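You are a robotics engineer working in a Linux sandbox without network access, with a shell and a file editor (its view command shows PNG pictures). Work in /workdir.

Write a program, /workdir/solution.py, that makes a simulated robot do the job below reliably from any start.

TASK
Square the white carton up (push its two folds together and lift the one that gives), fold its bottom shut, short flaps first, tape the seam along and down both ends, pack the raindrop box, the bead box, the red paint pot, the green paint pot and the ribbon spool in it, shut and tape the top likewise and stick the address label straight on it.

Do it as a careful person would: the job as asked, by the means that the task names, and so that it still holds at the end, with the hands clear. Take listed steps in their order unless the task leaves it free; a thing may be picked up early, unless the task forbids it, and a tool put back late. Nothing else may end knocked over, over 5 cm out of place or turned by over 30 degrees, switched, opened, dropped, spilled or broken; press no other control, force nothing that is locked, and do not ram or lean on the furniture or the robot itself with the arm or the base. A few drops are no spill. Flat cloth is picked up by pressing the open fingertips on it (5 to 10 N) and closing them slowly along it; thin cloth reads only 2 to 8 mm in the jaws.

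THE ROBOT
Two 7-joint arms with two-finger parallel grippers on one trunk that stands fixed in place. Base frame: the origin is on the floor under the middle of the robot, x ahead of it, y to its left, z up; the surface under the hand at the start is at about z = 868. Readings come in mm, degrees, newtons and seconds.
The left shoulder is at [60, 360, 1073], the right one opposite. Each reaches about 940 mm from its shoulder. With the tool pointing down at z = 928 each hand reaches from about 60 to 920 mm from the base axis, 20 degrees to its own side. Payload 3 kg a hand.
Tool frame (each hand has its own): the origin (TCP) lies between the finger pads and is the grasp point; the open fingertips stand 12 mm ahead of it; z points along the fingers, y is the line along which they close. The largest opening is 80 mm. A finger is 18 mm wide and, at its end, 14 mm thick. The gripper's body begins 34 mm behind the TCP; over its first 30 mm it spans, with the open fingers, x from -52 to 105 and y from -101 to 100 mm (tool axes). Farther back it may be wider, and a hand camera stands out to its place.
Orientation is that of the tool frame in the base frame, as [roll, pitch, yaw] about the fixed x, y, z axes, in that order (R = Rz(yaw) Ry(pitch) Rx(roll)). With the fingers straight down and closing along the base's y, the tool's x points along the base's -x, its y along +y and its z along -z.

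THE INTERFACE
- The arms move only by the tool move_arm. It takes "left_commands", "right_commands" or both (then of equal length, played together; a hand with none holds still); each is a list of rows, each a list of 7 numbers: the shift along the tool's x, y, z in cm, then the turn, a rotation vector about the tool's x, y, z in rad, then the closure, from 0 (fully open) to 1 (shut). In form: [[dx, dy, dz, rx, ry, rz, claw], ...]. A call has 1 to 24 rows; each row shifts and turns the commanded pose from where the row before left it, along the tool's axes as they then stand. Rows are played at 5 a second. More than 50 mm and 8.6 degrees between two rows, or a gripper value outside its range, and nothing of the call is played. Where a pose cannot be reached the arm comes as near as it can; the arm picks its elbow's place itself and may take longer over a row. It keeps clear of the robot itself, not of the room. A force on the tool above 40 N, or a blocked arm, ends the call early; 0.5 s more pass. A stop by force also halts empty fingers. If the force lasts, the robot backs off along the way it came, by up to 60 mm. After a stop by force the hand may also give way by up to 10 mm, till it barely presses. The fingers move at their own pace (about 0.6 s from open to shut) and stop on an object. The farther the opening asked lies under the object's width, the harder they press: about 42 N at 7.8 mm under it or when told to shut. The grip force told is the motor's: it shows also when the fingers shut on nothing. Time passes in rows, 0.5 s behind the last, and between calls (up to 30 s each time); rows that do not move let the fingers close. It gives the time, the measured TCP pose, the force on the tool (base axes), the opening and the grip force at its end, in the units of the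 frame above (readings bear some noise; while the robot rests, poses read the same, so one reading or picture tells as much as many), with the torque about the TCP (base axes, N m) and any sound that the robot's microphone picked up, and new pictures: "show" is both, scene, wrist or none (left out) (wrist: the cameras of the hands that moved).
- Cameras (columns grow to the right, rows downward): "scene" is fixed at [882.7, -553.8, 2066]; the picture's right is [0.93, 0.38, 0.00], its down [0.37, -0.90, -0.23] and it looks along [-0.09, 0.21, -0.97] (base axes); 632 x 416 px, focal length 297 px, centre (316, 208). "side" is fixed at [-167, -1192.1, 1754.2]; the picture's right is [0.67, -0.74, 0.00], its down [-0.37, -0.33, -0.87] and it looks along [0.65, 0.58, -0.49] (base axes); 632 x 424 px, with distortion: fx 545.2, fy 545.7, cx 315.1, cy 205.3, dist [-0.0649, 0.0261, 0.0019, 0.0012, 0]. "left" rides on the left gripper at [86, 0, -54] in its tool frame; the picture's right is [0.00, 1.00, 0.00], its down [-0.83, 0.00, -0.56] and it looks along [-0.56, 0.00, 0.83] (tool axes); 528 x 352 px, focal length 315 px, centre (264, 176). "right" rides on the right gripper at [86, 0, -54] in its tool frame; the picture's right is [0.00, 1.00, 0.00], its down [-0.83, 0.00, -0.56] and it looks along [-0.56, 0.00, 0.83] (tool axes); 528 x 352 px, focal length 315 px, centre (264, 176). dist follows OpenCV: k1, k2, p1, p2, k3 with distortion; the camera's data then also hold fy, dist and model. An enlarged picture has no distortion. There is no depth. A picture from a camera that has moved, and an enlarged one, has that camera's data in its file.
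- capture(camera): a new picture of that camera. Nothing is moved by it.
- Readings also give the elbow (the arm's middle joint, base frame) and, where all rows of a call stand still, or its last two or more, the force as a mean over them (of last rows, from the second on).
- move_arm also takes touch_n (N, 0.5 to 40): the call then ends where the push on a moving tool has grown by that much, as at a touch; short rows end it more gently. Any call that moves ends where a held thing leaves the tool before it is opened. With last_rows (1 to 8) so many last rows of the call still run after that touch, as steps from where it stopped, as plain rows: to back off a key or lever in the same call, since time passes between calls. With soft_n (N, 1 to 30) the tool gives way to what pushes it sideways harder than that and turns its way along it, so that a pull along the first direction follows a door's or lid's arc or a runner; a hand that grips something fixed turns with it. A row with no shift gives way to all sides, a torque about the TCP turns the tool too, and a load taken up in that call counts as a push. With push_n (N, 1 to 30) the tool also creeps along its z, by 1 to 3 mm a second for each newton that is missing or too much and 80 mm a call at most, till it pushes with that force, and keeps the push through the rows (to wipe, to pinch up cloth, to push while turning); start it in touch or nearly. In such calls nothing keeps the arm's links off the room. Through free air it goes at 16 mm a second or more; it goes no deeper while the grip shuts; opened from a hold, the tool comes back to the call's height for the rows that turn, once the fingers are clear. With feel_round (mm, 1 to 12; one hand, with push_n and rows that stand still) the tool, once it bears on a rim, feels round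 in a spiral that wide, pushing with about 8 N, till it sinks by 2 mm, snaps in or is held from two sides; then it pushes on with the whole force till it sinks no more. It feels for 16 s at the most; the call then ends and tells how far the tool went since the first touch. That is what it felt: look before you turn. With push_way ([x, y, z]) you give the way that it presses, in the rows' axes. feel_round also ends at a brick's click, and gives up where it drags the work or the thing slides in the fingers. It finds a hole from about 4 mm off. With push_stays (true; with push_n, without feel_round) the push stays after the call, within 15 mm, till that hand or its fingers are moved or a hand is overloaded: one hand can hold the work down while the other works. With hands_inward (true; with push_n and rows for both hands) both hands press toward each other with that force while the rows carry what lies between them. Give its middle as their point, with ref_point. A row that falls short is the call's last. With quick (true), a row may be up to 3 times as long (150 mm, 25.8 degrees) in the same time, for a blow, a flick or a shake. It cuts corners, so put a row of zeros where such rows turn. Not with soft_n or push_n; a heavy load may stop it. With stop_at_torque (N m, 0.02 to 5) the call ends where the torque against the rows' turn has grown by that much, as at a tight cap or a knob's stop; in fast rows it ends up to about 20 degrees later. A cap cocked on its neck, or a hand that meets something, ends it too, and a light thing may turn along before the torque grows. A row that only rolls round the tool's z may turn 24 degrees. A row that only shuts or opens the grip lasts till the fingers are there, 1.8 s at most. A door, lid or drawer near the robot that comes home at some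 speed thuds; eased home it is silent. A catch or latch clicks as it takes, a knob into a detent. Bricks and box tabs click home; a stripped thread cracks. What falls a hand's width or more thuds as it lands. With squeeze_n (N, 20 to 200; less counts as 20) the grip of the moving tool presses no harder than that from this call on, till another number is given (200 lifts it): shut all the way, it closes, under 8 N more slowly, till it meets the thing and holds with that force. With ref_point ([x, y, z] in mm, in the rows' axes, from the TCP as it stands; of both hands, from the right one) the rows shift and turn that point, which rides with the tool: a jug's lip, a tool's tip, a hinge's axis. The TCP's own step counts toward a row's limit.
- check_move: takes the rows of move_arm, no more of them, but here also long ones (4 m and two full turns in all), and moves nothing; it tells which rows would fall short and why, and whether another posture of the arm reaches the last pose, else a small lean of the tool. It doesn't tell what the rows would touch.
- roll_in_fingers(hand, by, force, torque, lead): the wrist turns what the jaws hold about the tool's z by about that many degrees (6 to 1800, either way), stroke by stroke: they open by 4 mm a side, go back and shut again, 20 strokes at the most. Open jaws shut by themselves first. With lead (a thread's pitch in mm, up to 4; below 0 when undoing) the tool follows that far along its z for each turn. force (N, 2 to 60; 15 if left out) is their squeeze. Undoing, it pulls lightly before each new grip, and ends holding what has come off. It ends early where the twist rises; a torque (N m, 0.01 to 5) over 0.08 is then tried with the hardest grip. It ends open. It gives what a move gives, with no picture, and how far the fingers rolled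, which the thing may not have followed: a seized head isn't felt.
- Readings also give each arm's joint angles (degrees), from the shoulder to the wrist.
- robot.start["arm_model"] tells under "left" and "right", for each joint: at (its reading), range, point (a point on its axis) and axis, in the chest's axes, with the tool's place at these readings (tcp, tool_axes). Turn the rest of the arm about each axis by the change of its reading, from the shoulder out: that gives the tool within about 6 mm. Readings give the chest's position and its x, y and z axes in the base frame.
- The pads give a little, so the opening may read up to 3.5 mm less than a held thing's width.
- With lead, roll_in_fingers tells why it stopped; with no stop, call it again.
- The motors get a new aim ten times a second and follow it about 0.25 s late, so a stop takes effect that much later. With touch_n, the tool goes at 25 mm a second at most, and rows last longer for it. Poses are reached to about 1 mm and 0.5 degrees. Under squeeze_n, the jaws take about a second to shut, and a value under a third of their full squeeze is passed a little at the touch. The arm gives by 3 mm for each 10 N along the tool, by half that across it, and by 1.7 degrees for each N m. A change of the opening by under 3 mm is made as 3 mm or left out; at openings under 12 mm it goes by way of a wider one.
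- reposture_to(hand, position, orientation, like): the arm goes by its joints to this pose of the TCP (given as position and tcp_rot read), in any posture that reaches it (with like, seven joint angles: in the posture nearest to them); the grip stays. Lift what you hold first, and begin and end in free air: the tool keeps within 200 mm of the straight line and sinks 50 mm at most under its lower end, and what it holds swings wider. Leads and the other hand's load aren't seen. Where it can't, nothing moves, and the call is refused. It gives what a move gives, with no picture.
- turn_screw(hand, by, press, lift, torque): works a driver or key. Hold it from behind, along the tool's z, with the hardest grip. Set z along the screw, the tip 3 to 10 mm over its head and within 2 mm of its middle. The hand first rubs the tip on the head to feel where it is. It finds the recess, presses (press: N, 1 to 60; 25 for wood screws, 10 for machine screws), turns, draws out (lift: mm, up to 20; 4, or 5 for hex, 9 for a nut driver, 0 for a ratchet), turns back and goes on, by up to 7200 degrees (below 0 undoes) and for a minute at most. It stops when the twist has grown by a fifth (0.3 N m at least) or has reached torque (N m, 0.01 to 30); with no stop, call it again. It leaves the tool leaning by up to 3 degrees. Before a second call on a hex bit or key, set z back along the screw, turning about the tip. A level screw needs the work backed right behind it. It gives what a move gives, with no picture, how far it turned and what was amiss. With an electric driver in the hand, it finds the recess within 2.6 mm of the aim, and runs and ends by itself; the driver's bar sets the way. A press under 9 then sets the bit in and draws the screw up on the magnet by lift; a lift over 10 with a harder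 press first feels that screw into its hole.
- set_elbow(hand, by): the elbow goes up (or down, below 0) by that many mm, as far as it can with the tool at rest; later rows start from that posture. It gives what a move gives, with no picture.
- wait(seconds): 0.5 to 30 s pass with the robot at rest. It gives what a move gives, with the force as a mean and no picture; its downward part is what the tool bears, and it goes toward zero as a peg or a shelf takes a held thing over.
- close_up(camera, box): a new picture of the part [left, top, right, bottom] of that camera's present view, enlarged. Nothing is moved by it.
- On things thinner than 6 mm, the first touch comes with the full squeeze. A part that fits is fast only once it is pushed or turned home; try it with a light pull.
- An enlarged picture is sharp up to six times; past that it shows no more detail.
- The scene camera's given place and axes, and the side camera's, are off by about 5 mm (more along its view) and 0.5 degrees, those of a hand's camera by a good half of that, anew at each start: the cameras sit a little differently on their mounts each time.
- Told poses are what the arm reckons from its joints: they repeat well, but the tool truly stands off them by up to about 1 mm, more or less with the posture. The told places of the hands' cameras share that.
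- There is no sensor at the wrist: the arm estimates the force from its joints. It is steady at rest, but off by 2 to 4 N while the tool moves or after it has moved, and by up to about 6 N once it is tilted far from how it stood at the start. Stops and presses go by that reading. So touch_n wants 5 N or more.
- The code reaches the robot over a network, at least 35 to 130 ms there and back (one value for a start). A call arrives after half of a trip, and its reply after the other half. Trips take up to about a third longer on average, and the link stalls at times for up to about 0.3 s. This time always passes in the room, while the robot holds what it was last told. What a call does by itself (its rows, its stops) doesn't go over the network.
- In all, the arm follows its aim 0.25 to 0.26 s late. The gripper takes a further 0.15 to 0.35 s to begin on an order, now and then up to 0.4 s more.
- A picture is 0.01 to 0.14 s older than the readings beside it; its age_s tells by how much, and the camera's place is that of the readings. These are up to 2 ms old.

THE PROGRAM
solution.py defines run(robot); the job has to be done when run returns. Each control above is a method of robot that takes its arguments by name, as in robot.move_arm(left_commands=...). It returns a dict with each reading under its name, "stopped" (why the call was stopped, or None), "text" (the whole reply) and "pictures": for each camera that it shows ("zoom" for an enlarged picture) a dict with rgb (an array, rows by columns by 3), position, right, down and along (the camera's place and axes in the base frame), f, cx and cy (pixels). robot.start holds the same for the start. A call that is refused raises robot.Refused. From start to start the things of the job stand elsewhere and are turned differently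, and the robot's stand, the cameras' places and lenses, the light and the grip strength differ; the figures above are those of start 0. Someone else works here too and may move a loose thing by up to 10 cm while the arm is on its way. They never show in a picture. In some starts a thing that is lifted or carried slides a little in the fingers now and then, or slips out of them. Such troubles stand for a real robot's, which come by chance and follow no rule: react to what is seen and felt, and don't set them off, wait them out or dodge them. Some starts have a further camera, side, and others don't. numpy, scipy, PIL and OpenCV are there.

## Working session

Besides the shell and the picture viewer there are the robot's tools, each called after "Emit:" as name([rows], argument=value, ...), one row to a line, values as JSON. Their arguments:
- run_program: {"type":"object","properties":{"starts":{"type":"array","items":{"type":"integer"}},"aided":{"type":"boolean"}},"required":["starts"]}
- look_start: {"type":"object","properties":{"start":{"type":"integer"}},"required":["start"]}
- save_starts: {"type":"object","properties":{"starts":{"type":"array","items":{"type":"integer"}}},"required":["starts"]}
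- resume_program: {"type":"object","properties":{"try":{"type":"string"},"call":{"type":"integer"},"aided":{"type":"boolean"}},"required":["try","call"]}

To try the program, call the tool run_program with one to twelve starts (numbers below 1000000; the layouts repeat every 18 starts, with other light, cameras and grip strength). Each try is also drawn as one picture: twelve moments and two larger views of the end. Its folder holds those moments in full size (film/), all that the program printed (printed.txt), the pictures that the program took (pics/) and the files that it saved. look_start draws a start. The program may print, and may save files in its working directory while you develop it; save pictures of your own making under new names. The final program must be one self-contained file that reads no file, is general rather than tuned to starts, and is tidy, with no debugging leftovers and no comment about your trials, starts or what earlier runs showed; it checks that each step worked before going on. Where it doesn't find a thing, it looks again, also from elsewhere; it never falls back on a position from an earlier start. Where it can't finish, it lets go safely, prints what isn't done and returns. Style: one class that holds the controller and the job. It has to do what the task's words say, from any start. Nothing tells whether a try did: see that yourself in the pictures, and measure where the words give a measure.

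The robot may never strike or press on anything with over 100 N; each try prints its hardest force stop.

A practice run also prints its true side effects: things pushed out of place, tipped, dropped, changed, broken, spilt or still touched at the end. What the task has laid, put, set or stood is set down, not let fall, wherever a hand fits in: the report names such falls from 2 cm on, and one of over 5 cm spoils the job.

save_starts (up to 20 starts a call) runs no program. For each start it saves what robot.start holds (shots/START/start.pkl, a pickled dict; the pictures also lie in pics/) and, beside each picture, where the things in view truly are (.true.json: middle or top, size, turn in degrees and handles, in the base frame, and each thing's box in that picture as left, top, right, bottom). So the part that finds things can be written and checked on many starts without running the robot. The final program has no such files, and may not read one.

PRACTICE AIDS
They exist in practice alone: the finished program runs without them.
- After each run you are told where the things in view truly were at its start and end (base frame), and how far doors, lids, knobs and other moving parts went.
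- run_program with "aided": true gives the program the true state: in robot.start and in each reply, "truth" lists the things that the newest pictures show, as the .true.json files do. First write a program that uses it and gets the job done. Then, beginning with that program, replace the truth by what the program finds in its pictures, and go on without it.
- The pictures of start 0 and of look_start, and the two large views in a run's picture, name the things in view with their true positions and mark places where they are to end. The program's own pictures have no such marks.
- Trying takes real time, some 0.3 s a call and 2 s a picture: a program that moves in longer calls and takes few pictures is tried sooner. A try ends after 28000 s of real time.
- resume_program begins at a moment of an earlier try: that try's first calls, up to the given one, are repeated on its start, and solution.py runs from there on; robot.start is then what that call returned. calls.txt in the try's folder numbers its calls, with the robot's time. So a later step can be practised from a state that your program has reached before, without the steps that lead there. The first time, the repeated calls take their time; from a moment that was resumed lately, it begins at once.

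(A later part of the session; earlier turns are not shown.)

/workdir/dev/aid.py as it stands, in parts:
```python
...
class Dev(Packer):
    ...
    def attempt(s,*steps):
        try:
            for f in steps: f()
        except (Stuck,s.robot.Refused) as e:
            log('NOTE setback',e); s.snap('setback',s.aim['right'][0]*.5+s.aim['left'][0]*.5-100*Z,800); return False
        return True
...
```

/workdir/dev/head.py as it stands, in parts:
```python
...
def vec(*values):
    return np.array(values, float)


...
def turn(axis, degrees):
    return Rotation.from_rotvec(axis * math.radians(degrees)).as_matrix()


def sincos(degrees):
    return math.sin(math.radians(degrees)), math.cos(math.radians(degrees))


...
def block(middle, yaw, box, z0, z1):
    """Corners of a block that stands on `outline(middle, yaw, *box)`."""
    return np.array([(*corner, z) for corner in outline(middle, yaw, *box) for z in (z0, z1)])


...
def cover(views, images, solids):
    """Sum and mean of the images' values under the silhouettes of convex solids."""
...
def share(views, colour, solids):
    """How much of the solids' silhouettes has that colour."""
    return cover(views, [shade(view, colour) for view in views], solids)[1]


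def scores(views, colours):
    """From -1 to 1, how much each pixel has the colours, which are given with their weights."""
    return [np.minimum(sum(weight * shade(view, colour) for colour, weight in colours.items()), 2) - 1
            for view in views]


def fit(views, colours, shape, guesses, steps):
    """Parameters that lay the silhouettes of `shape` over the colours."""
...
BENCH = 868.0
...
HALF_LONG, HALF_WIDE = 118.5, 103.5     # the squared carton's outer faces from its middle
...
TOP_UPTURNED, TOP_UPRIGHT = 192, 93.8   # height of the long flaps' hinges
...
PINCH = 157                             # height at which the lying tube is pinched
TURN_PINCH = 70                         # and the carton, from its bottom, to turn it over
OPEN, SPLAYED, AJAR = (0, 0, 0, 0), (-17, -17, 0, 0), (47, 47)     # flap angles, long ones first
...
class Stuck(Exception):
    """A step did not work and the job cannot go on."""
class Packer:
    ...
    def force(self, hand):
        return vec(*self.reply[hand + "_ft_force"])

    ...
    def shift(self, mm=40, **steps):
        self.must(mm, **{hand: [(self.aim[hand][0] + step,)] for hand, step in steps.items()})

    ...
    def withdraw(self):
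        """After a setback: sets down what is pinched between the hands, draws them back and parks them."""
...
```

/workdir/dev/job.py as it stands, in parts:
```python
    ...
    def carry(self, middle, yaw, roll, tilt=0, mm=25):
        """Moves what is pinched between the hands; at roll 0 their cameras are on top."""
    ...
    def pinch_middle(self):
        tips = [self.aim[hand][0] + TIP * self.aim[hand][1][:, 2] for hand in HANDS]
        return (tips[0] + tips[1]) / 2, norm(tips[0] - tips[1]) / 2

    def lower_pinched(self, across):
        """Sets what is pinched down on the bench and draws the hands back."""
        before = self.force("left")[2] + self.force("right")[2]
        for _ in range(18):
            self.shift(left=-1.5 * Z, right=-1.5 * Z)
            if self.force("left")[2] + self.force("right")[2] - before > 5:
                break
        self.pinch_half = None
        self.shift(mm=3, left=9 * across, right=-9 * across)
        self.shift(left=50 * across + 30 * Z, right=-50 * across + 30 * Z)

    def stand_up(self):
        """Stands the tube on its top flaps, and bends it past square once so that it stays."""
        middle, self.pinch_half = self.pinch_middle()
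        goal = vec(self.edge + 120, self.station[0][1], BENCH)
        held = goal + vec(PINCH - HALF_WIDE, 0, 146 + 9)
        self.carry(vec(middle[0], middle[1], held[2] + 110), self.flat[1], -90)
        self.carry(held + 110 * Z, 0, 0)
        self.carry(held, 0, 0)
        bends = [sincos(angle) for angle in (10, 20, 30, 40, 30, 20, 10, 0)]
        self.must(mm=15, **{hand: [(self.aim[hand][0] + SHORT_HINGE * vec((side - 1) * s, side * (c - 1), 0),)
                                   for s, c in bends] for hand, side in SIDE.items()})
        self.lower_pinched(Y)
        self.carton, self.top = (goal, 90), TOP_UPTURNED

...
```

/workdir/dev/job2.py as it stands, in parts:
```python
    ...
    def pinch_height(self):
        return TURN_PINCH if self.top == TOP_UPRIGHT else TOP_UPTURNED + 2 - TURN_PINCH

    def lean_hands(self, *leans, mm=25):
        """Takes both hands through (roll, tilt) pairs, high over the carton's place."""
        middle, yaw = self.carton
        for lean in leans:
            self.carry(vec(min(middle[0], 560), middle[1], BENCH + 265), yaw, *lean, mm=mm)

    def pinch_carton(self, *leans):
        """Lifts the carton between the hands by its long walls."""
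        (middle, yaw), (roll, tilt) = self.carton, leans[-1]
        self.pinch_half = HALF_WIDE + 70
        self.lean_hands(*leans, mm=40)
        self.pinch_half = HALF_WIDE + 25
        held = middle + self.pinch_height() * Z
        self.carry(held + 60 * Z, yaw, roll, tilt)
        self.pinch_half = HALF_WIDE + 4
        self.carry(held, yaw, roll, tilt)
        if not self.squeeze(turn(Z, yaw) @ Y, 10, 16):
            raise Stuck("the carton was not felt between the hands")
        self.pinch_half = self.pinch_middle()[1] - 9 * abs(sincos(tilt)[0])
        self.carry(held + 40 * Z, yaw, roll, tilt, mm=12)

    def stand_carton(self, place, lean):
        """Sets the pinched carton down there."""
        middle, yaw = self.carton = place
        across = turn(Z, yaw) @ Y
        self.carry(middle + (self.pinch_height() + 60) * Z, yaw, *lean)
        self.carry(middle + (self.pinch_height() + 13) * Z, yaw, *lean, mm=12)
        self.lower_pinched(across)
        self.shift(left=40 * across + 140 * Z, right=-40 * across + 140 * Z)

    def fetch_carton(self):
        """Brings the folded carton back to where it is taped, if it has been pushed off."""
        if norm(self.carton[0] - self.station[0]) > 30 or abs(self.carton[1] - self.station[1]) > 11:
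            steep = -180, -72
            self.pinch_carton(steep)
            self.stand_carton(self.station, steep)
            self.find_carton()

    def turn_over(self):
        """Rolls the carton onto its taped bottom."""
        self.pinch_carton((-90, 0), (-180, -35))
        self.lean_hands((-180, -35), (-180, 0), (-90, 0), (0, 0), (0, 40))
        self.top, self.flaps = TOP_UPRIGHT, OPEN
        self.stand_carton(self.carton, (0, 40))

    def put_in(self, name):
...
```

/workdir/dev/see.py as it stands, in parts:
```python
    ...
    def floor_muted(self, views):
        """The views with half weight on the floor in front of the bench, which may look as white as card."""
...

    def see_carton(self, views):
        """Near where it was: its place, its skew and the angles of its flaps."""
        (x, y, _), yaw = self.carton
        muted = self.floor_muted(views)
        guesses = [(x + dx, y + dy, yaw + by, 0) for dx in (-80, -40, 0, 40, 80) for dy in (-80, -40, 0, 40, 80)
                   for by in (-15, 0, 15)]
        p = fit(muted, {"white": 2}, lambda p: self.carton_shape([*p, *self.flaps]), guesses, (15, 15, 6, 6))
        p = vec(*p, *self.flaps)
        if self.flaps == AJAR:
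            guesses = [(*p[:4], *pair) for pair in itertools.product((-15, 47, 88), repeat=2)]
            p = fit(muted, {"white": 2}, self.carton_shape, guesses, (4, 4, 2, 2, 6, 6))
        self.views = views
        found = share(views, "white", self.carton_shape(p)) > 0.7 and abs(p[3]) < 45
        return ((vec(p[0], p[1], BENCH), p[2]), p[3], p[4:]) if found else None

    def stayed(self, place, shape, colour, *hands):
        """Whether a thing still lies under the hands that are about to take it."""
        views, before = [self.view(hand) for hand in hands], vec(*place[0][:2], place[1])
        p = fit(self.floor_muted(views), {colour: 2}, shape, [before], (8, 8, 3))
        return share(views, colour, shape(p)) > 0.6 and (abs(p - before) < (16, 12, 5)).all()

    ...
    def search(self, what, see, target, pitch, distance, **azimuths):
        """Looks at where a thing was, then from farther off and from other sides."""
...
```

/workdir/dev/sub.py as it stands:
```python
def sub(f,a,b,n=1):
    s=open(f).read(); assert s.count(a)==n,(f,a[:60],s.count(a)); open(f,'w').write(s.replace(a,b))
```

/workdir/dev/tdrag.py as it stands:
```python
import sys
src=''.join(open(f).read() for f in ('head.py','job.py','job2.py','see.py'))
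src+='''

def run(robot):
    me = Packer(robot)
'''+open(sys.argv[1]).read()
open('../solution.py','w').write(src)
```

```bash
cd /workdir/dev
cat > e27.py <<'EOF'
from sub import sub
sub('job.py','''    def lower_pinched(self, across):
        """Sets what is pinched down on the bench and draws the hands back."""
        before = self.force("left")[2] + self.force("right")[2]
        for _ in range(18):
            self.shift(left=-1.5 * Z, right=-1.5 * Z)
            if self.force("left")[2] + self.force("right")[2] - before > 5:
                break
        self.pinch_half = None
''','''    def sink(self, depth, step=6, newtons=12):
        """Lowers what is pinched, step by step as it may have slipped; tells whether it came to bear."""
        before, count = self.force("left")[2] + self.force("right")[2], math.ceil(depth / step)
        for _ in range(count):
            self.shift(left=-depth / count * Z, right=-depth / count * Z)
            if self.force("left")[2] + self.force("right")[2] - before > newtons:
                return True
        return False

    def lower_pinched(self, across, depth=0):
        """Sets what is pinched down on the bench, a little more than `depth` under it, and draws the hands back."""
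        if not self.sink(depth):
            self.sink(27, step=1.5, newtons=5)
        self.pinch_half = None
''')
sub('job.py','''        self.carry(held, 0, 0)
''','''        if self.sink(110):
            self.shift(mm=6, left=12 * Z, right=12 * Z)
''')
sub('job2.py','''    def pinch_carton(self, *leans):
        """Lifts the carton between the hands by its long walls."""''','''    def pinch_carton(self, height, *leans):
        """Lifts the carton between the hands by its long walls."""''')
sub('job2.py','held = middle + self.pinch_height() * Z','held = middle + height * Z')
sub('job2.py','''        across = turn(Z, yaw) @ Y
        self.carry(middle + (self.pinch_height() + 60) * Z, yaw, *lean)
        self.carry(middle + (self.pinch_height() + 13) * Z, yaw, *lean, mm=12)
        self.lower_pinched(across)
''','''        across, height = turn(Z, yaw) @ Y, min(self.pinch_middle()[0][2] - BENCH, 235)
        self.carry(middle + height * Z, yaw, *lean)
        self.lower_pinched(across, height - self.pinch_height() - 13)
''')
sub('job2.py','self.pinch_carton(steep)','self.pinch_carton(self.pinch_height(), steep)')
sub('job2.py','''    def turn_over(self):
        """Rolls the carton onto its taped bottom."""
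        self.pinch_carton((-90, 0), (-180, -35))
        self.lean_hands((-180, -35), (-180, 0), (-90, 0), (0, 0), (0, 40))
        self.top, self.flaps = TOP_UPRIGHT, OPEN
        self.stand_carton(self.carton, (0, 40))
''','''    def roll_on(self, tipped, place):
        """Rolls the carton away from the robot: by half a turn if it is upside down, else by a quarter."""
        (middle, yaw), (goal, goal_yaw) = self.carton, place
        if tipped == 180:
            self.pinch_carton(TOP_UPTURNED + 2 - TURN_PINCH, (-90, 0), (-180, -35))
            self.lean_hands((-180, -35), (-180, 0))
        else:
            self.carton = middle + turn(Z, yaw) @ X * sincos(tipped)[0] * (TURN_PINCH - TOP_UPTURNED / 2), yaw
            self.pinch_carton(PINCH, (-90, 0))
            goal = goal + turn(Z, goal_yaw) @ X * (PINCH - HALF_LONG)
        self.lean_hands((-90, 0), (0, 0), (0, 40))
        self.top = TOP_UPTURNED if tipped == 90 else TOP_UPRIGHT
        self.stand_carton((goal, goal_yaw), (0, 40))

    def turn_over(self):
        """Gets the carton onto its taped bottom, also if it slips round between the hands."""
        place, tipped = self.carton, 180
        for _ in range(5):
            if not self.attempt(functools.partial(self.roll_on, tipped, place)):
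                self.withdraw()
            self.carton, tipped = self.search("carton", self.see_tipped, place[0] + 70 * Z, 42, 500, left=-50, right=50)
            if not tipped:
                self.top, self.flaps = TOP_UPRIGHT, OPEN
                return
        raise Stuck("could not turn the carton over")
''')
sub('see.py','''    def see_carton(self, views):
        """Near where it was: its place, its skew and the angles of its flaps."""
        (x, y, _), yaw = self.carton
        muted = self.floor_muted(views)
        guesses = [(x + dx, y + dy, yaw + by, 0) for dx in (-80, -40, 0, 40, 80) for dy in (-80, -40, 0, 40, 80)
                   for by in (-15, 0, 15)]
''','''    def near_carton(self):
        """Guesses at its x, y and yaw."""
        (x, y, _), yaw = self.carton
        return [(x + dx, y + dy, yaw + by) for dx in range(-80, 81, 40) for dy in range(-80, 81, 40)
                for by in (-15, 0, 15)]

    def see_carton(self, views):
        """Near where it was: its place, its skew and the angles of its flaps."""
        muted, guesses = self.floor_muted(views), [(*guess, 0) for guess in self.near_carton()]
''')
sub('see.py','''    def stayed(self''','''    def see_tipped(self, views):
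        """The open carton's place, and by how many degrees it is tipped away from the robot: its tape tells."""
        def solid(half, height, p):
            return [block(p, p[2], (-half, half, -HALF_WIDE, HALF_WIDE), BENCH, BENCH + height)]

        muted, fits = self.floor_muted(views), []
        for size in ((HALF_LONG, TOP_UPTURNED), (TOP_UPTURNED / 2, 2 * HALF_LONG)):
            p = fit(muted, {"white": 2}, functools.partial(solid, *size), self.near_carton(), (15, 15, 6))
            fits.append((cover(muted, scores(muted, {"white": 2}), solid(*size, p))[0], size, tuple(p)))
        _, (half, height), p = max(fits)
        near, far = (share(views, "tape", [block(p, p[2], (end * (half - 40), end * (half - 12), -10, 10),
                                                 BENCH + height, BENCH + height)]) > 0.5 for end in (-1, 1))
        lying = height > TOP_UPTURNED
        if share(views, "white", solid(half, height, p)) < 0.7 or lying == (near == far):
            return None
        return (vec(p[0], p[1], BENCH), p[2]), (90 if near else 270) if lying else 180 * near

    def stayed(self''')
EOF
python3 e27.py; python3 final.py; cat v14.py | head -50; grep -n "pinch_carton\|lower_pinched\|stand_carton" aid.py stages.py | head
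```

```text
1718 lines
# replay of pictures of an unaided run
import sys, json, glob
from off import *
def views_of(run, s):
    out={}
    for f in sorted(glob.glob(f'/workdir/runs/{run}/pics/*_[lr]*.json')):
        n=f.split('/')[-1][:-5]; hand=n.split('_')[1]
        shot=json.load(open(f)); shot['rgb']=np.array(Image.open(f[:-5]+'.png').convert('RGB'))
        A=np.array([shot['right'],shot['down'],shot['along']])
        T=np.array([[0,1,0],[-0.829,0,-0.559],[-0.559,0,0.829]])
        tool=A.T@T
        out[n]=(hand,shot,tool)
    return out
def mk(s,hand,shot,tool):
    s.robot=SimpleNamespace(capture=lambda camera:{'pictures':{camera:shot}}); s.pose=lambda h:(None,tool)
    w=s.view(hand); w.rgb=shot['rgb']; return w
def start(run):
    s=Packer.__new__(Packer); s.size=dict(THINGS); s.fallen=set(); s.wood={}; s.cast={}; s.mount={h:np.zeros(3) for h in HANDS}
    P=views_of(run,s); names=sorted((n for n in P if not n.startswith('000')),key=lambda n:int(n.split('_')[0]))
    V=[mk(s,*P[n]) for n in names[:6]]
    for hand in HANDS:
        own=[v for v in V if v.hand==hand]; off=s.mount_offset(hand,own); s.mount[hand]=off
        for v in own: v.eye+=v.tool@off
    s.edge=s.see_edge(V); s.left_end=s.see_left_end(V)
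    return s,P,names,V
def draw(v,solids,colour):
    a=v.rgb.copy(); b=(np.dstack([shade(v,colour)]*3)*255).astype(np.uint8)
    for im in (a,b):
        for solid in solids: cv2.polylines(im,[cv2.convexHull(project(v,solid).astype(np.int32))],True,(255,0,0),1)
    return np.vstack([a,b])
if __name__=='__main__':
    s,P,names,V=start(sys.argv[1])
    print(s.edge,s.mount); s.flat, s.gun, s.label = s.see_flat(V), s.see_gun(V), s.see_label(V); s.choose_places(); print(s.flat,s.squaring)
    ims=[]
    for a,b in zip(names,names[1:]):
        if int(a[:3])>100 and a.endswith('left') and b.endswith('right'):
            W=[mk(s,*P[a]),mk(s,*P[b])]; f=s.see_flat(W); print(a,f, s.wood)
            ims.append(np.hstack([draw(w,s.flat_shape((*f[0][:2],f[1])),'white') for w in W]))
    Image.fromarray(np.hstack(ims[1:3])).save('/workdir/pics/s.png')
```

```bash
cd /workdir/dev; ls; cat job2.py
```

```text
G
L
R
S
T
aid.bak
aid.py
b.py
bak
cap.py
chk.py
chk2.py
e1.py
e10.py
e11.py
e12.py
e13.py
e14.py
e15.py
e16.py
e17.py
e18.py
e19.py
e2.py
e20.py
e20h.py
e21.py
e22.py
e23.py
e24.py
e25.py
e26.py
e27.py
e3.py
e4.py
e5.py
e6.py
e7.py
e8.py
e9.py
ed.py
final.py
g3.py
g4.py
g5.py
g6.py
g7.py
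g8.py
g9.py
gs.py
gs2.py
gun.py
gunmeas.py
handview.py
head.py
job.py
job2.py
kin.py
lib.py
maps.py
mk.sh
o1.txt
o2.txt
off.py
ov.py
pv.py
see.py
sheet.py
st.py
stages.bak
stages.keep
stages.py
sub.py
t1.py
t2.py
tdrag.py
v1.py
v10.py
v11.py
v12.py
v13.py
v14.py
v15.py
v16.py
v17.py
v18.py
v19.py
v2.py
v20.py
v21.py
v22.py
v3.py
v4.py
v5.py
v6.py
v7.py
v8.py
v9.py
w1.py
w1b.py
w2.py
w3.py
w4.py
w5.py
w6.py
w7.py
x.py

    # ------------------------------------------------------ turning and packing

    def pinch_height(self):
        return TURN_PINCH if self.top == TOP_UPRIGHT else TOP_UPTURNED + 2 - TURN_PINCH

    def lean_hands(self, *leans, mm=25):
        """Takes both hands through (roll, tilt) pairs, high over the carton's place."""
        middle, yaw = self.carton
        for lean in leans:
            self.carry(vec(min(middle[0], 560), middle[1], BENCH + 265), yaw, *lean, mm=mm)

    def pinch_carton(self, height, *leans):
        """Lifts the carton between the hands by its long walls."""
        (middle, yaw), (roll, tilt) = self.carton, leans[-1]
        self.pinch_half = HALF_WIDE + 70
        self.lean_hands(*leans, mm=40)
        self.pinch_half = HALF_WIDE + 25
        held = middle + height * Z
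        self.carry(held + 60 * Z, yaw, roll, tilt)
        self.pinch_half = HALF_WIDE + 4
        self.carry(held, yaw, roll, tilt)
        if not self.squeeze(turn(Z, yaw) @ Y, 10, 16):
            raise Stuck("the carton was not felt between the hands")
        self.pinch_half = self.pinch_middle()[1] - 9 * abs(sincos(tilt)[0])
        self.carry(held + 40 * Z, yaw, roll, tilt, mm=12)

    def stand_carton(self, place, lean):
        """Sets the pinched carton down there."""
        middle, yaw = self.carton = place
        across, height = turn(Z, yaw) @ Y, min(self.pinch_middle()[0][2] - BENCH, 235)
        self.carry(middle + height * Z, yaw, *lean)
        self.lower_pinched(across, height - self.pinch_height() - 13)
        self.shift(left=40 * across + 140 * Z, right=-40 * across + 140 * Z)

    def fetch_carton(self):
        """Brings the folded carton back to where it is taped, if it has been pushed off."""
        if norm(self.carton[0] - self.station[0]) > 30 or abs(self.carton[1] - self.station[1]) > 11:
            steep = -180, -72
            self.pinch_carton(self.pinch_height(), steep)
            self.stand_carton(self.station, steep)
            self.find_carton()

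    def roll_on(self, tipped, place):
        """Rolls the carton away from the robot: by half a turn if it is upside down, else by a quarter."""
        (middle, yaw), (goal, goal_yaw) = self.carton, place
        if tipped == 180:
            self.pinch_carton(TOP_UPTURNED + 2 - TURN_PINCH, (-90, 0), (-180, -35))
            self.lean_hands((-180, -35), (-180, 0))
        else:
            self.carton = middle + turn(Z, yaw) @ X * sincos(tipped)[0] * (TURN_PINCH - TOP_UPTURNED / 2), yaw
            self.pinch_carton(PINCH, (-90, 0))
            goal = goal + turn(Z, goal_yaw) @ X * (PINCH - HALF_LONG)
        self.lean_hands((-90, 0), (0, 0), (0, 40))
        self.top = TOP_UPTURNED if tipped == 90 else TOP_UPRIGHT
        self.stand_carton((goal, goal_yaw), (0, 40))

    def turn_over(self):
        """Gets the carton onto its taped bottom, also if it slips round between the hands."""
        place, tipped = self.carton, 180
        for _ in range(5):
            if not self.attempt(functools.partial(self.roll_on, tipped, place)):
                self.withdraw()
            self.carton, tipped = self.search("carton", self.see_tipped, place[0] + 70 * Z, 42, 500, left=-50, right=50)
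            if not tipped:
                self.top, self.flaps = TOP_UPRIGHT, OPEN
                return
        raise Stuck("could not turn the carton over")

    def put_in(self, name):
        """Takes a thing to its spot in the carton, or to another if that is taken; else back to where it lay."""
        own, under = PACKED[name][:2]
        _, lay, lay_yaw, _ = self.take(name, ("left",), packing=True)
        height = max(lay[2] - BENCH, LOWEST)
        above = lay[2] - BENCH + under - height + 14

        def lowered(spot):
            """Tells how far over the floor the thing stays."""
            p = self.at(*spot[:2], FLOOR + height - self.top)
            if self.travel("left", p, self.carton[1] + spot[2]) and self.carries("left"):
                self.move(options={"touch_n": 12}, left=[(p + above * Z,)])
            if not self.carries("left"):
                self.fallen.add(name)
                self.things[name] = vec(*self.aim["left"][0][:2], BENCH), 0
                raise Stuck(f"the {name} slipped out")
            return self.aim["left"][0][2] - p[2]

        over = {}
        for spot in (own, (1.1 * own[0], own[1] + 3, own[2]), *(other for other in SPOTS if other != own)):
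            over[spot] = lowered(spot)
            if over[spot] < above + 1:
                self.set_down("left", self.aim["left"][0] - above * Z, above)
                if spot == own and name == "bead box" and self.size[name] == THINGS[name]:
                    self.push_back(height)
                return
        if lowered(min(over, key=over.get)) + FLOOR + self.size[name][2] < self.top - 6:
            self.jaws("left", min(self.width("left") + 12, 80))
        else:
            self.travel("left", lay, lay_yaw)
            self.set_down("left", lay)

    def push_back(self, height):
        """Pushes the bead box to the long wall, which makes room for the pots."""
        opening, z = self.opening["left"], FLOOR + height + 2 - self.top
        self.must(mm=8, left=[(self.at(0, 18, z),)] + [(None, None, 0)] * 4
                  + [(self.at(0, 42, z),), (self.at(0, 38, z),)] + [(None, None, opening)] * 4)

    def pack(self, name):
        for _ in range(4):
            self.attempt(lambda: self.put_in(name))
            self.rise("left", OVER_FLAPS)
            if self.lies_inside(name):
                del self.things[name]
                return
            self.place_carton(self.packing, OPEN)
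        raise Stuck(f"could not get the {name} into the carton")

    # --------------------------------------------------------------- labelling

    def clear_feeder(self):
        """Slides the shut carton out of the low way that the hand takes to the label."""
        lane = outline(*self.label, -245, 0, -30, 30), outline(*self.label, -165, 0, -60, 115)
        others = self.feeder_outline(), outline(*self.gun, -155, 160, -65, 65)

        def body(p):
            return outline(p, self.carton[1], *BODY)

        def worth(step):
            start, goal = self.carton[0], self.carton[0] + step
            return min(min(gap(body(goal), part) for part in lane) - 12,
                       min(gap(body(start + k * step), other) for k in (0.3, 0.6, 1) for other in others) - 12,
                       goal[0] - self.edge - 100, self.left_end - goal[1] - 230,
                       spare("left", goal + vec(48, LABEL_PLACE, 160)) - 8, 0) - norm(step) / 50

        for _ in range(3):
            middle, yaw = self.carton
            if min(gap(body(middle), part) for part in lane) > 0:
                return
            step = max((vec(x, y, 0) for x in range(-100, 61, 10) for y in range(-150, 401, 10)), key=worth)
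            top = middle + (self.top + 2) * Z
            self.drag("left", top, yaw, top + step, yaw, 80)
            self.carton = middle + step, yaw
            self.find_carton()

    def peel_label(self):
        """Pinches the label's overhanging end and draws it off the feeder."""
        for _ in range(3):
            self.find_label()
            middle, yaw = self.label
            M = turn(Z, yaw)

            def at(x, z, opening=None, slope=38):
                return middle + M @ vec(x - 60, 0, z), M @ frame(turn(Y, slope) @ X, Y), opening

            self.travel("left", at(-90, 170)[0], yaw - 90, 40)
            self.must(left=[at(-80, 120, slope=60), at(-50, 40), (None,)])
            self.true_up("left")
            self.must(mm=6, left=[at(-20, 2), at(4, 4), at(8, 19, 30), at(11, 24, 14)] + [(None, None, 0)] * 5)
            self.must(mm=8, left=[at(16, 42), at(26, 70), at(30, 100), at(10, 140)])
            self.must(left=[at(-70, 170)] * 3)
            if share([self.view("left")], "paper", self.label_shape((middle[0], middle[1], yaw))) < 0.3:
                return
            self.must(left=[at(-90, 170, 40, slope=60)])
        raise Stuck("could not peel the label off")

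    def stick_label(self):
        """Lays the label lengthwise on the left flap, far end first, and presses it down all over."""
        s, c = sincos(45)

        def crease_at(x, z):
            """The stiff piece in the jaws ends there."""
            return self.at(x - 41 * c, LABEL_PLACE, z + 2 + 41 * s, frame(turn(Y, 45) @ X, Y))

        self.must(left=[crease_at(20, 110)])
        self.must(mm=6, left=[crease_at(20, 76)] + [crease_at(58 - 80 * sincos(a)[1], 80 * sincos(a)[0])
                                                   for a in (55, 40, 30, 20, 10, 4)])
        if self.feel("left", -Z, 5, 24) is None:
            raise Stuck("the label did not meet the carton")
        self.jaws("left", 12)
        self.shift(mm=5, left=turn(Z, self.carton[1]) @ vec(-40, 0, 14))
        self.must(left=[self.at(-50, LABEL_PLACE, 70, down(-90)), self.at(48, LABEL_PLACE, 50, down(), 54)])
        for opening in (54, 0):
            self.must(left=[self.at(48, LABEL_PLACE, 12, down(), opening, back=TIP)] * 4)
            self.must(mm=5, left=[self.at(48, LABEL_PLACE, 5, down(), back=TIP)])
            gone = self.feel("left", -Z, 12, 18)
            if gone is None:
                raise Stuck("the label was not felt")
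            for x in (48, 24, 0, -24, -48):
                self.move(mm=10, left=[self.at(x, LABEL_PLACE, 5 - gone + z, down(), back=TIP)
                                       for z in (14, 8, 6, 4, 2, 0, 0, 0, 14)])
        self.rise("left", self.at(0, 0, 120)[2])

    def put_label_on(self):
        self.clear_feeder()
        self.peel_label()
        self.stick_label()
        self.find_carton()
        if not self.label_shows():
            raise Stuck("the label is not seen on the carton")

    # ----------------------------------------------------------------- the job

    def work(self):
        steps = [("square the carton up", self.survey, self.choose_places, self.erect),
                 ("fold its bottom shut", self.fold_shut),
                 ("tape its bottom", self.tape),
                 ("turn it over", self.turn_over, self.clear_bench, lambda: self.place_carton(self.packing, OPEN)),
                 *((f"pack the {name}", lambda name=name: self.pack(name)) for name in THINGS),
                 ("fold its top shut", self.fold_shut),
                 ("tape its top", self.tape),
                 ("stick the label on", self.put_label_on)]
        while steps and self.attempt(*steps[0][1:]):
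            del steps[0]
        if steps:
            self.attempt(self.withdraw)
            print("Not done:", "; ".join(step[0] for step in steps))
        else:
            print("The carton is packed, taped and labelled.")
```

```bash
cd /workdir/dev; cat head.py
```

```text
"""Makes up a flat carton, packs five things in it, tapes it shut and labels it.

Lengths are in mm, angles in degrees, forces in N, all in the robot's base frame unless
they go through `at`, which takes the standing carton's frame: origin on the bench under
its middle, x along the seam away from the robot, y to the left, z up.
"""
import contextlib
import functools
import itertools
import math
from types import SimpleNamespace

import cv2
import numpy as np
from scipy import ndimage, optimize
from scipy.spatial.transform import Rotation

X, Y, Z = np.eye(3)


def vec(*values):
    return np.array(values, float)


def norm(v):
    return float(np.linalg.norm(v))


def turn(axis, degrees):
    return Rotation.from_rotvec(axis * math.radians(degrees)).as_matrix()


def sincos(degrees):
    return math.sin(math.radians(degrees)), math.cos(math.radians(degrees))


def wrap(degrees, period=360):
    return (degrees + period / 2) % period - period / 2


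def frame(z, x):
    """Tool orientation with the fingers along z and the camera on the side of x."""
    return np.column_stack([x, np.cross(z, x), z])


def down(yaw=0):
    """Fingers straight down; at yaw 0 the camera is on the robot's side."""
    return turn(Z, yaw) @ frame(-Z, -X)


def outline(middle, yaw, x0, x1, y0, y1):
    """Corners, seen from above, of a rectangle that is given in a turned frame."""
    corners = np.array([[x0, y0], [x1, y0], [x1, y1], [x0, y1]], float)
    return corners @ turn(Z, yaw)[:2, :2].T + middle[:2]


def around(p, reach):
    return p[0] - reach, p[0] + reach, p[1] - reach, p[1] + reach


def gap(a, b):
    """Room between two rectangles; below zero where they overlap."""
    sides = np.array([a[1] - a[0], a[3] - a[0], b[1] - b[0], b[3] - b[0]])
    sides /= np.linalg.norm(sides, axis=1, keepdims=True)
    pa, pb = a @ sides.T, b @ sides.T
    return float(np.maximum(pa.min(0) - pb.max(0), pb.min(0) - pa.max(0)).max())


def block(middle, yaw, box, z0, z1):
    """Corners of a block that stands on `outline(middle, yaw, *box)`."""
    return np.array([(*corner, z) for corner in outline(middle, yaw, *box) for z in (z0, z1)])


def drum(middle, radius, z0, z1):
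    return np.array([(*(middle[:2] + radius * vec(*sincos(angle))), z)
                     for angle in range(0, 360, 18) for z in (z0, z1)])


def project(view, points):
    seen = (points - view.eye) @ view.axes.T
    return seen[..., :2] / np.maximum(seen[..., 2:], 20) * view.focus + view.centre


def sample(view, image, points):
    """The image's values at a grid of points; zero outside it."""
    where = project(view, points).astype(np.float32)
    return cv2.remap(image, where[..., 0], where[..., 1], cv2.INTER_LINEAR)


def shade(view, colour):
    """From 0 to 1, how much each pixel has that colour."""
    red, blue, light = view.red, view.blue, view.light
    margins = {
        "white": lambda: (blue - red + 0.42, 0.25 - blue + red, 0.25 - abs(red), (light + 1.2) / 3),
        "paper": lambda: (blue - red + 0.42, 0.25 - blue + red, 0.25 - abs(red), (light + 0.3) / 3),
        "dark": lambda: (blue - red + 0.42, 0.25 - abs(red), (-0.55 - light) / 3),
        "wood": lambda: (red - 0.1, 0.45 - red, -0.15 - blue, (light + 0.9) / 3),
        "brown": lambda: (red - 0.1, 0.5 - red, -0.15 - blue, (-0.4 - light) / 2),
        "tape": lambda: (red - 0.2, -0.2 - blue),
        "blue": lambda: (blue - red - 0.45,),
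        "green": lambda: (-0.1 - red, -0.15 - blue),
        "pink": lambda: (red - 0.2, blue - 0.04 * red, (light + 0.9) / 3),
        "red": lambda: (red - 0.62 + 0.25 * light, blue + 0.5 * red, 0.04 * red - blue, (light + 1.2) / 3),
        "orange": lambda: (2 * (red - np.clip(0.39 - 0.35 * light, 0.3, 0.5)), -0.65 * red - blue,
                           blue + 1.8 * red, (light + 1) / 3)}[colour]()
    return np.clip(0.5 + 8 * np.minimum.reduce(margins), 0, 1) * view.free


def cover(views, images, solids):
    """Sum and mean of the images' values under the silhouettes of convex solids."""
    total, area = 0, 1
    for view, score in zip(views, images):
        mask = np.zeros(score.shape, np.uint8)
        for solid in solids:
            cv2.fillConvexPoly(mask, cv2.convexHull((project(view, solid) * 16).astype(np.int32)), 1, shift=4)
        mask[FINGER_ROW:] = 0
        count = cv2.countNonZero(mask)
        total, area = total + cv2.mean(score, mask)[0] * count, area + count
    return total, total / area


def share(views, colour, solids):
    """How much of the solids' silhouettes has that colour."""
    return cover(views, [shade(view, colour) for view in views], solids)[1]


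def scores(views, colours):
    """From -1 to 1, how much each pixel has the colours, which are given with their weights."""
    return [np.minimum(sum(weight * shade(view, colour) for colour, weight in colours.items()), 2) - 1
            for view in views]


def fit(views, colours, shape, guesses, steps):
    """Parameters that lay the silhouettes of `shape` over the colours."""
    images = scores(views, colours)

    def misfit(params):
        return -cover(views, images, shape(params))[0]

    best = min((vec(*guess) for guess in guesses), key=misfit)
    for scale in (1, 0.5, 0.15):
        simplex = best + np.vstack([np.zeros(len(best)), np.diag(steps) * scale])
        best = optimize.minimize(misfit, best, method="Nelder-Mead", options={
            "initial_simplex": simplex, "xatol": 0.1, "fatol": 1, "maxfev": 60 * len(best), "adaptive": True}).x
    return best


BENCH = 868.0
HANDS = ("left", "right")
SIDE = {"left": 1, "right": -1}
SHOULDER = {"left": vec(60, 360, 1073), "right": vec(60, -360, 1073)}
PARKED = [-12.0, -38.0, -4.0, 131.0, -3.0, 87.0, -16.0]     # joint angles
ELBOW_OUT = [-65.0, 15.0, 35.0, 90.0, -10.0, 77.0, -45.0]   # keeps the taping arm off the other hand
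SHUT_ON_THING = 14      # opening asked for when gripping a small thing
TIP = 12                # from the TCP to the fingertips
CAMERA = vec(86, 0, -54)                # a hand's camera in its tool frame
CAMERA_PITCH = 34                       # how far it looks across the fingers
PAD_CORNER = vec(3, 39.5, 14)           # what it sees of an open finger's black pad
FINGER_ROW = 254                        # below this row the fingers are in its picture

HALF_LONG, HALF_WIDE = 118.5, 103.5     # the squared carton's outer faces from its middle
BODY = (-HALF_LONG, HALF_LONG, -HALF_WIDE, HALF_WIDE)
SHORT_HINGE, LONG_HINGE = 116.7, 101.7  # the flaps' hinges from its middle
FLAP = 100
FLAP_GRIP = 65                          # from a flap's hinge to the TCP, with the palm on its edge
TOP_UPTURNED, TOP_UPRIGHT = 192, 93.8   # height of the long flaps' hinges
FLOOR = 7.5                             # height of the upright carton's inside
OVER_FLAPS = BENCH + 244                # what hangs in the jaws there clears the open carton
LOWEST = 32                             # any lower over it, the wrist would bear on the flaps
PINCH = 157                             # height at which the lying tube is pinched
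TURN_PINCH = 70                         # and the carton, from its bottom, to turn it over
OPEN, SPLAYED, AJAR = (0, 0, 0, 0), (-17, -17, 0, 0), (47, 47)     # flap angles, long ones first
FLAT = (-146, 146, -315, 115)           # the flat carton about its front wall's middle

GUN_GRIP = vec(-33, -17, 1)             # gun's frame: x to its nose, y to its roll's side
GUN_HAND = turn(Y, 15) @ down()         # leaning to the nose keeps both carton ends in reach
GUN_ROLLER = vec(142, -48, 0)
GUN_ROLL = vec(37, 11, 0)
GUN_TOE = vec(147, -54, -29)
GUN_HANDLE = 22         # between the jaws
ON_END = HALF_LONG + 12                 # the roller's axle when it touches an end wall
ROLLING = 9             # the force on it
TAPE_END = 58           # how far the tape runs down each end
LABEL_PLACE = 51        # from the seam to the label's middle
LABEL_HEIGHT = 75       # on its feeder
LABEL, FEEDER = (-60, 60, -46, 46), (-37, 83, -60, 60)      # both about the label's middle

COLOURS = {"raindrop box": "blue", "bead box": "orange", "red paint pot": "red",
           "green paint pot": "green", "ribbon spool": "pink"}
# name: (width, length, height, round)
THINGS = {"raindrop box": (50, 80, 32, False), "bead box": (45, 60, 35, False),
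          "red paint pot": (40, 40, 45, True), "green paint pot": (40, 40, 45, True),
          "ribbon spool": (48, 48, 26, True)}
# The hand fits only into the carton's middle, so the spool rides on the raindrop box.
SPOTS = (0, -43, -90), (0, 42, 90), (25, 10, 45), (-25, 10, 135), (25, -10, -45), (-25, -10, -135)  # TCP and yaw
# name: (spot, height under the thing, grasp's turn on it, its shift along it)
PACKED = {"raindrop box": (SPOTS[0], 0, 0, 15), "bead box": (SPOTS[1], 0, 90, 13),
          "red paint pot": (SPOTS[2], 0, 0, 0), "green paint pot": (SPOTS[3], 0, 0, 0),
          "ribbon spool": (SPOTS[0], 32, 0, 0)}


def spare(hand, p, along=-Z):
    """How much farther the arm could stretch with its TCP at p and its fingers along that way."""
    wrist = p - 207 * along - SHOULDER[hand]
    ahead = float(wrist @ along)
    return 715 - math.hypot(ahead, norm(wrist - ahead * along) - 88)


def in_reach(hand, p, along=-Z):
    """p, or a point nearer the shoulder that the hand reaches."""
    back = (SHOULDER[hand] - p) * vec(1, 1, 0)
    return next((q for q in (p + back * k for k in np.arange(0, 1, 0.01)) if spare(hand, q, along) > 8), p)


def leaning(hand, p, yaw):
    """The least turn of a hand's fingers toward its camera's side with which it reaches p, as far as that helps."""
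    return max((turn(Y, lean) for lean in range(0, 40, 5)),
               key=lambda lean: min(spare(hand, p, down(yaw) @ lean @ Z), 5))


def azimuth(hand, p):
    """The direction from that hand's shoulder to p."""
    arm = p - SHOULDER[hand]
    return math.degrees(math.atan2(arm[1], arm[0]))


class Stuck(Exception):
    """A step did not work and the job cannot go on."""


class Packer:
    def __init__(self, robot):
        self.robot = robot
        self.reply = robot.start
        self.aim = {hand: self.pose(hand) for hand in HANDS}
        self.opening = {hand: self.width(hand) for hand in HANDS}
        self.heard = ""
        self.mount = {hand: np.zeros(3) for hand in HANDS}      # the cameras' offsets
        self.cast = {}          # the bench's colour in their first pictures
        self.wood = {}          # and in their latest
        self.edge = None        # x of the bench's front edge
        self.left_end = None    # y up to which the bench is free of the brown box
        self.flat = None        # places are (point, yaw)
        self.gun = None
        self.label = None
        self.things = {}        # those still on the bench
        self.size = dict(THINGS)    # as they lie
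        self.fallen = set()     # those that may lie on another side than at first
        self.squaring = None    # where the carton is squared up, taped and packed
        self.station = None
        self.packing = None
        self.carton = None
        self.top = None         # height of its long flaps' hinges
        self.flaps = OPEN       # angles of the flaps that stand up
        self.skew = 0           # how far it is out of square
        self.pinch_half = None  # from its middle to the fingertips, while it is pinched
        self.views = []         # the last pictures of it
        self.way_back = []      # for the tape gun, from where it is at work
        self.seated = None      # how wide its handle looked when it was gripped
        self.sag = 0            # how far it has turned in the jaws since

    # ------------------------------------------------------------------ moving

    def pose(self, hand):
        angles = self.reply[hand + "_tcp_rot"]
        return (vec(*self.reply[hand + "_position"]),
                Rotation.from_euler("xyz", angles, degrees=True).as_matrix())

    def force(self, hand):
        return vec(*self.reply[hand + "_ft_force"])

    def width(self, hand):
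        return self.reply[hand + "_gripper_width"]

    def joints(self, hand):
        return vec(*self.reply[hand + "_joint angles"])

    def holds(self, hand, span):
        return span - 7.5 < self.width(hand) < span + 6

    def carries(self, hand):
        return self.width(hand) > SHUT_ON_THING + 6

    def rows(self, ways, mm, deg):
        """Cuts way points (position, orientation, opening; None keeps) into rows."""
        now = {hand: (*self.aim[hand], self.opening[hand]) for hand in ways}
        rows = {hand: [] for hand in ways}
        ends = {hand: [] for hand in ways}
        for i in range(max(map(len, ways.values()))):
            legs = {}
            for hand, way in ways.items():
                asked = tuple(way[min(i, len(way) - 1)]) + (None, None)
                goal = tuple(old if new is None else new for old, new in zip(now[hand], asked))
                twist = Rotation.from_matrix(now[hand][1].T @ goal[1]).as_rotvec()
                legs[hand] = goal, goal[0] - now[hand][0], twist
            count = max(max(math.ceil(norm(shift) / mm - 1e-6), 1,
                            math.ceil(math.degrees(norm(twist)) / deg - 1e-6))
                        for _, shift, twist in legs.values())
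            for hand, (goal, shift, twist) in legs.items():
                p, R, _ = now[hand]
                for _ in range(count):
                    step = R.T @ shift / count / 10
                    rows[hand].append([*map(float, step), *map(float, twist / count),
                                       float(np.clip(1 - goal[2] / 80, 0, 1))])
                    p, R = p + shift / count, R @ Rotation.from_rotvec(twist / count).as_matrix()
                    ends[hand].append((p, R, goal[2]))
                now[hand] = goal
        return rows, ends

    def move(self, mm=40, deg=8, options=None, **ways):
        """Leads one hand or both through way points; tells whether they got there."""
        rows, ends = self.rows(ways, mm, deg)
        count = len(next(iter(rows.values())))
        for first in range(0, count, 24):
            commands = {hand + "_commands": rows[hand][first:first + 24] for hand in ways}
            self.reply = self.robot.move_arm(**commands, **(options or {}))
            self.heard += self.reply.get("heard") or ""
            failed = bool(self.reply["stopped"]) or "short by" in self.reply["text"]
            for hand in ways:
                p, R, self.opening[hand] = ends[hand][min(first + 24, count) - 1]
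                self.aim[hand] = p, R
            if failed:
                self.settle(*(HANDS if self.reply["stopped"] else ways))
                return False
        return True

    def must(self, mm=40, deg=8, **ways):
        if not self.move(mm, deg, **ways):
            raise Stuck(self.reply["stopped"] or "a place is out of reach")

    def attempt(self, *steps):
        """Tells whether the steps went through."""
        try:
            for step in steps:
                step()
        except (Stuck, self.robot.Refused) as trouble:
            print("Setback:", trouble)
            return False
        return True

    def shift(self, mm=40, **steps):
        self.must(mm, **{hand: [(self.aim[hand][0] + step,)] for hand, step in steps.items()})

    def rise(self, hand, z):
        """Up to that height: straight as far as the arm reaches, then toward the shoulder."""
        p, R = self.aim[hand]
        way = [(in_reach(hand, vec(p[0], p[1], height), R[:, 2]),) for height in np.linspace(p[2], z, 4)[1:]]
        return p[2] > z - 10 or self.move(mm=25, **{hand: way})

    def descend(self, hand, p):
        """Down to p, the last part gently; tells whether the way was free."""
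        if self.aim[hand][0][2] > p[2] + 70 and not self.move(mm=25, **{hand: [(p + 60 * Z,)]}):
            return False
        self.true_up(hand)
        return self.move(mm=12, options={"touch_n": 12}, **{hand: [(p,)]})

    def true_up(self, *hands):
        """In free air: forgets what the rows have added up to, which drifts, for the measured position."""
        for hand in hands:
            self.aim[hand] = self.pose(hand)[0], self.aim[hand][1]

    def settle(self, *hands):
        """Takes the measured poses as the commanded ones, as the robot does after a stop."""
        for hand in hands:
            self.aim[hand] = self.pose(hand)

    def jaws(self, hand, opening):
        self.must(**{hand: [(None, None, opening)] * 4})

    def feel(self, hand, way, newtons, limit, step=1.5):
        """Creeps along `way` till the push has grown by `newtons`; tells how far it went."""
        before, gone = self.force(hand), 0
        while gone < limit:
            self.shift(**{hand: way * step})
            gone += step
            if (before - self.force(hand)) @ way >= newtons:
                return gone
        return None

    def heading(self, hand):
        """Yaw of a hand that points down, unwound by the wrist's last joint."""
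        p, R = self.aim[hand]
        wound = azimuth(hand, p) + SIDE[hand] * self.joints(hand)[6]
        return wound + wrap(math.degrees(math.atan2(-R[0, 1], R[1, 1])) - wound)

    def unwound(self, hand, p, yaw):
        """The same yaw within the wrist's range at p, and the room left to its ends."""
        middle = azimuth(hand, p) - SIDE[hand] * 45
        return middle + wrap(yaw - middle), 164 - abs(wrap(yaw - middle))

    def swing(self, hand, p, yaw, opening=None):
        """Way points to p, with the fingers down, turning the way that the wrist can."""
        start, first = self.aim[hand][0], self.heading(hand)
        last = self.unwound(hand, p, yaw)[0]
        parts = max(1, math.ceil(abs(last - first) / 75))
        return [(start + (p - start) * k / parts, down(first + (last - first) * k / parts), opening)
                for k in range(1, parts + 1)]

    def travel(self, hand, p, yaw, opening=None):
        """Takes a hand over p with its fingers down, high enough to pass all that is on the bench."""
        low = self.carton is None and max(p[1], self.aim[hand][0][1]) < self.left_end - 135
        z = BENCH + 125 if low else OVER_FLAPS
        if not self.rise(hand, z) and self.reply["stopped"]:
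            return False
        return self.move(mm=35, **{hand: self.swing(hand, in_reach(hand, vec(p[0], p[1], z)), yaw, opening)})

    def reposture(self, hand, p, R, like):
        angles = Rotation.from_matrix(R).as_euler("xyz", degrees=True)
        with contextlib.suppress(self.robot.Refused):
            self.reply = self.robot.reposture_to(hand=hand, position=p.tolist(), orientation=angles.tolist(), like=like)
            self.aim[hand] = p, R
            if self.reply["stopped"]:
                self.settle(*HANDS)

    def swivel(self, hand, by):
        """Swings the elbow outward while the hand stays."""
        self.reposture(hand, *self.aim[hand], (self.joints(hand) + vec(-by, 0, by, 0, 0, 0, 0)).tolist())

    def park(self, *hands):
        """Takes hands that are clear of things up and aside, into a plain posture."""
        homes = {hand: vec(380, 480 * SIDE[hand], 1230) for hand in hands}
        homes = {hand: home for hand, home in homes.items() if norm(self.aim[hand][0] - home) > 5}
        for hand in homes:
            self.rise(hand, 1160)
        if homes:
            self.move(mm=48, **{hand: self.swing(hand, home, 0) for hand, home in homes.items()})
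        for hand, home in homes.items():
            if np.abs(self.joints(hand) - PARKED).max() > 15:
                self.reposture(hand, home, down(), PARKED)
                continue
            (p, R), (aimed_p, aimed_R) = self.pose(hand), self.aim[hand]
            if norm(p - aimed_p) > 2.5 or norm(R - aimed_R) > 0.012:
                self.settle(hand)

    def withdraw(self):
        """After a setback: sets down what is pinched between the hands, draws them back and parks them."""
        if self.pinch_half:
            sink = self.aim["left"][0][2] - BENCH - TURN_PINCH
            self.move(mm=10, options={"touch_n": 6}, **{hand: [(self.aim[hand][0] - sink * Z,)] for hand in HANDS})
            self.pinch_half = None
        for hand in HANDS:
            p, R = self.aim[hand]
            self.move(mm=15, **{hand: [(None, None, max(self.opening[hand], 20))] * 3 + [(p - 60 * R[:, 2],)]})
        self.park(*HANDS)

    def at(self, x, y, z, R=None, opening=None, back=0):
        """Way point in the carton's frame, z from the long flaps' hinges."""
        middle, yaw = self.carton
        M = turn(Z, yaw)
        p = vec(middle[0], middle[1], BENCH + self.top) + M @ vec(x, y, z)
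        if R is None:
            return p
        return p - back * (M @ R)[:, 2], M @ R, opening
```

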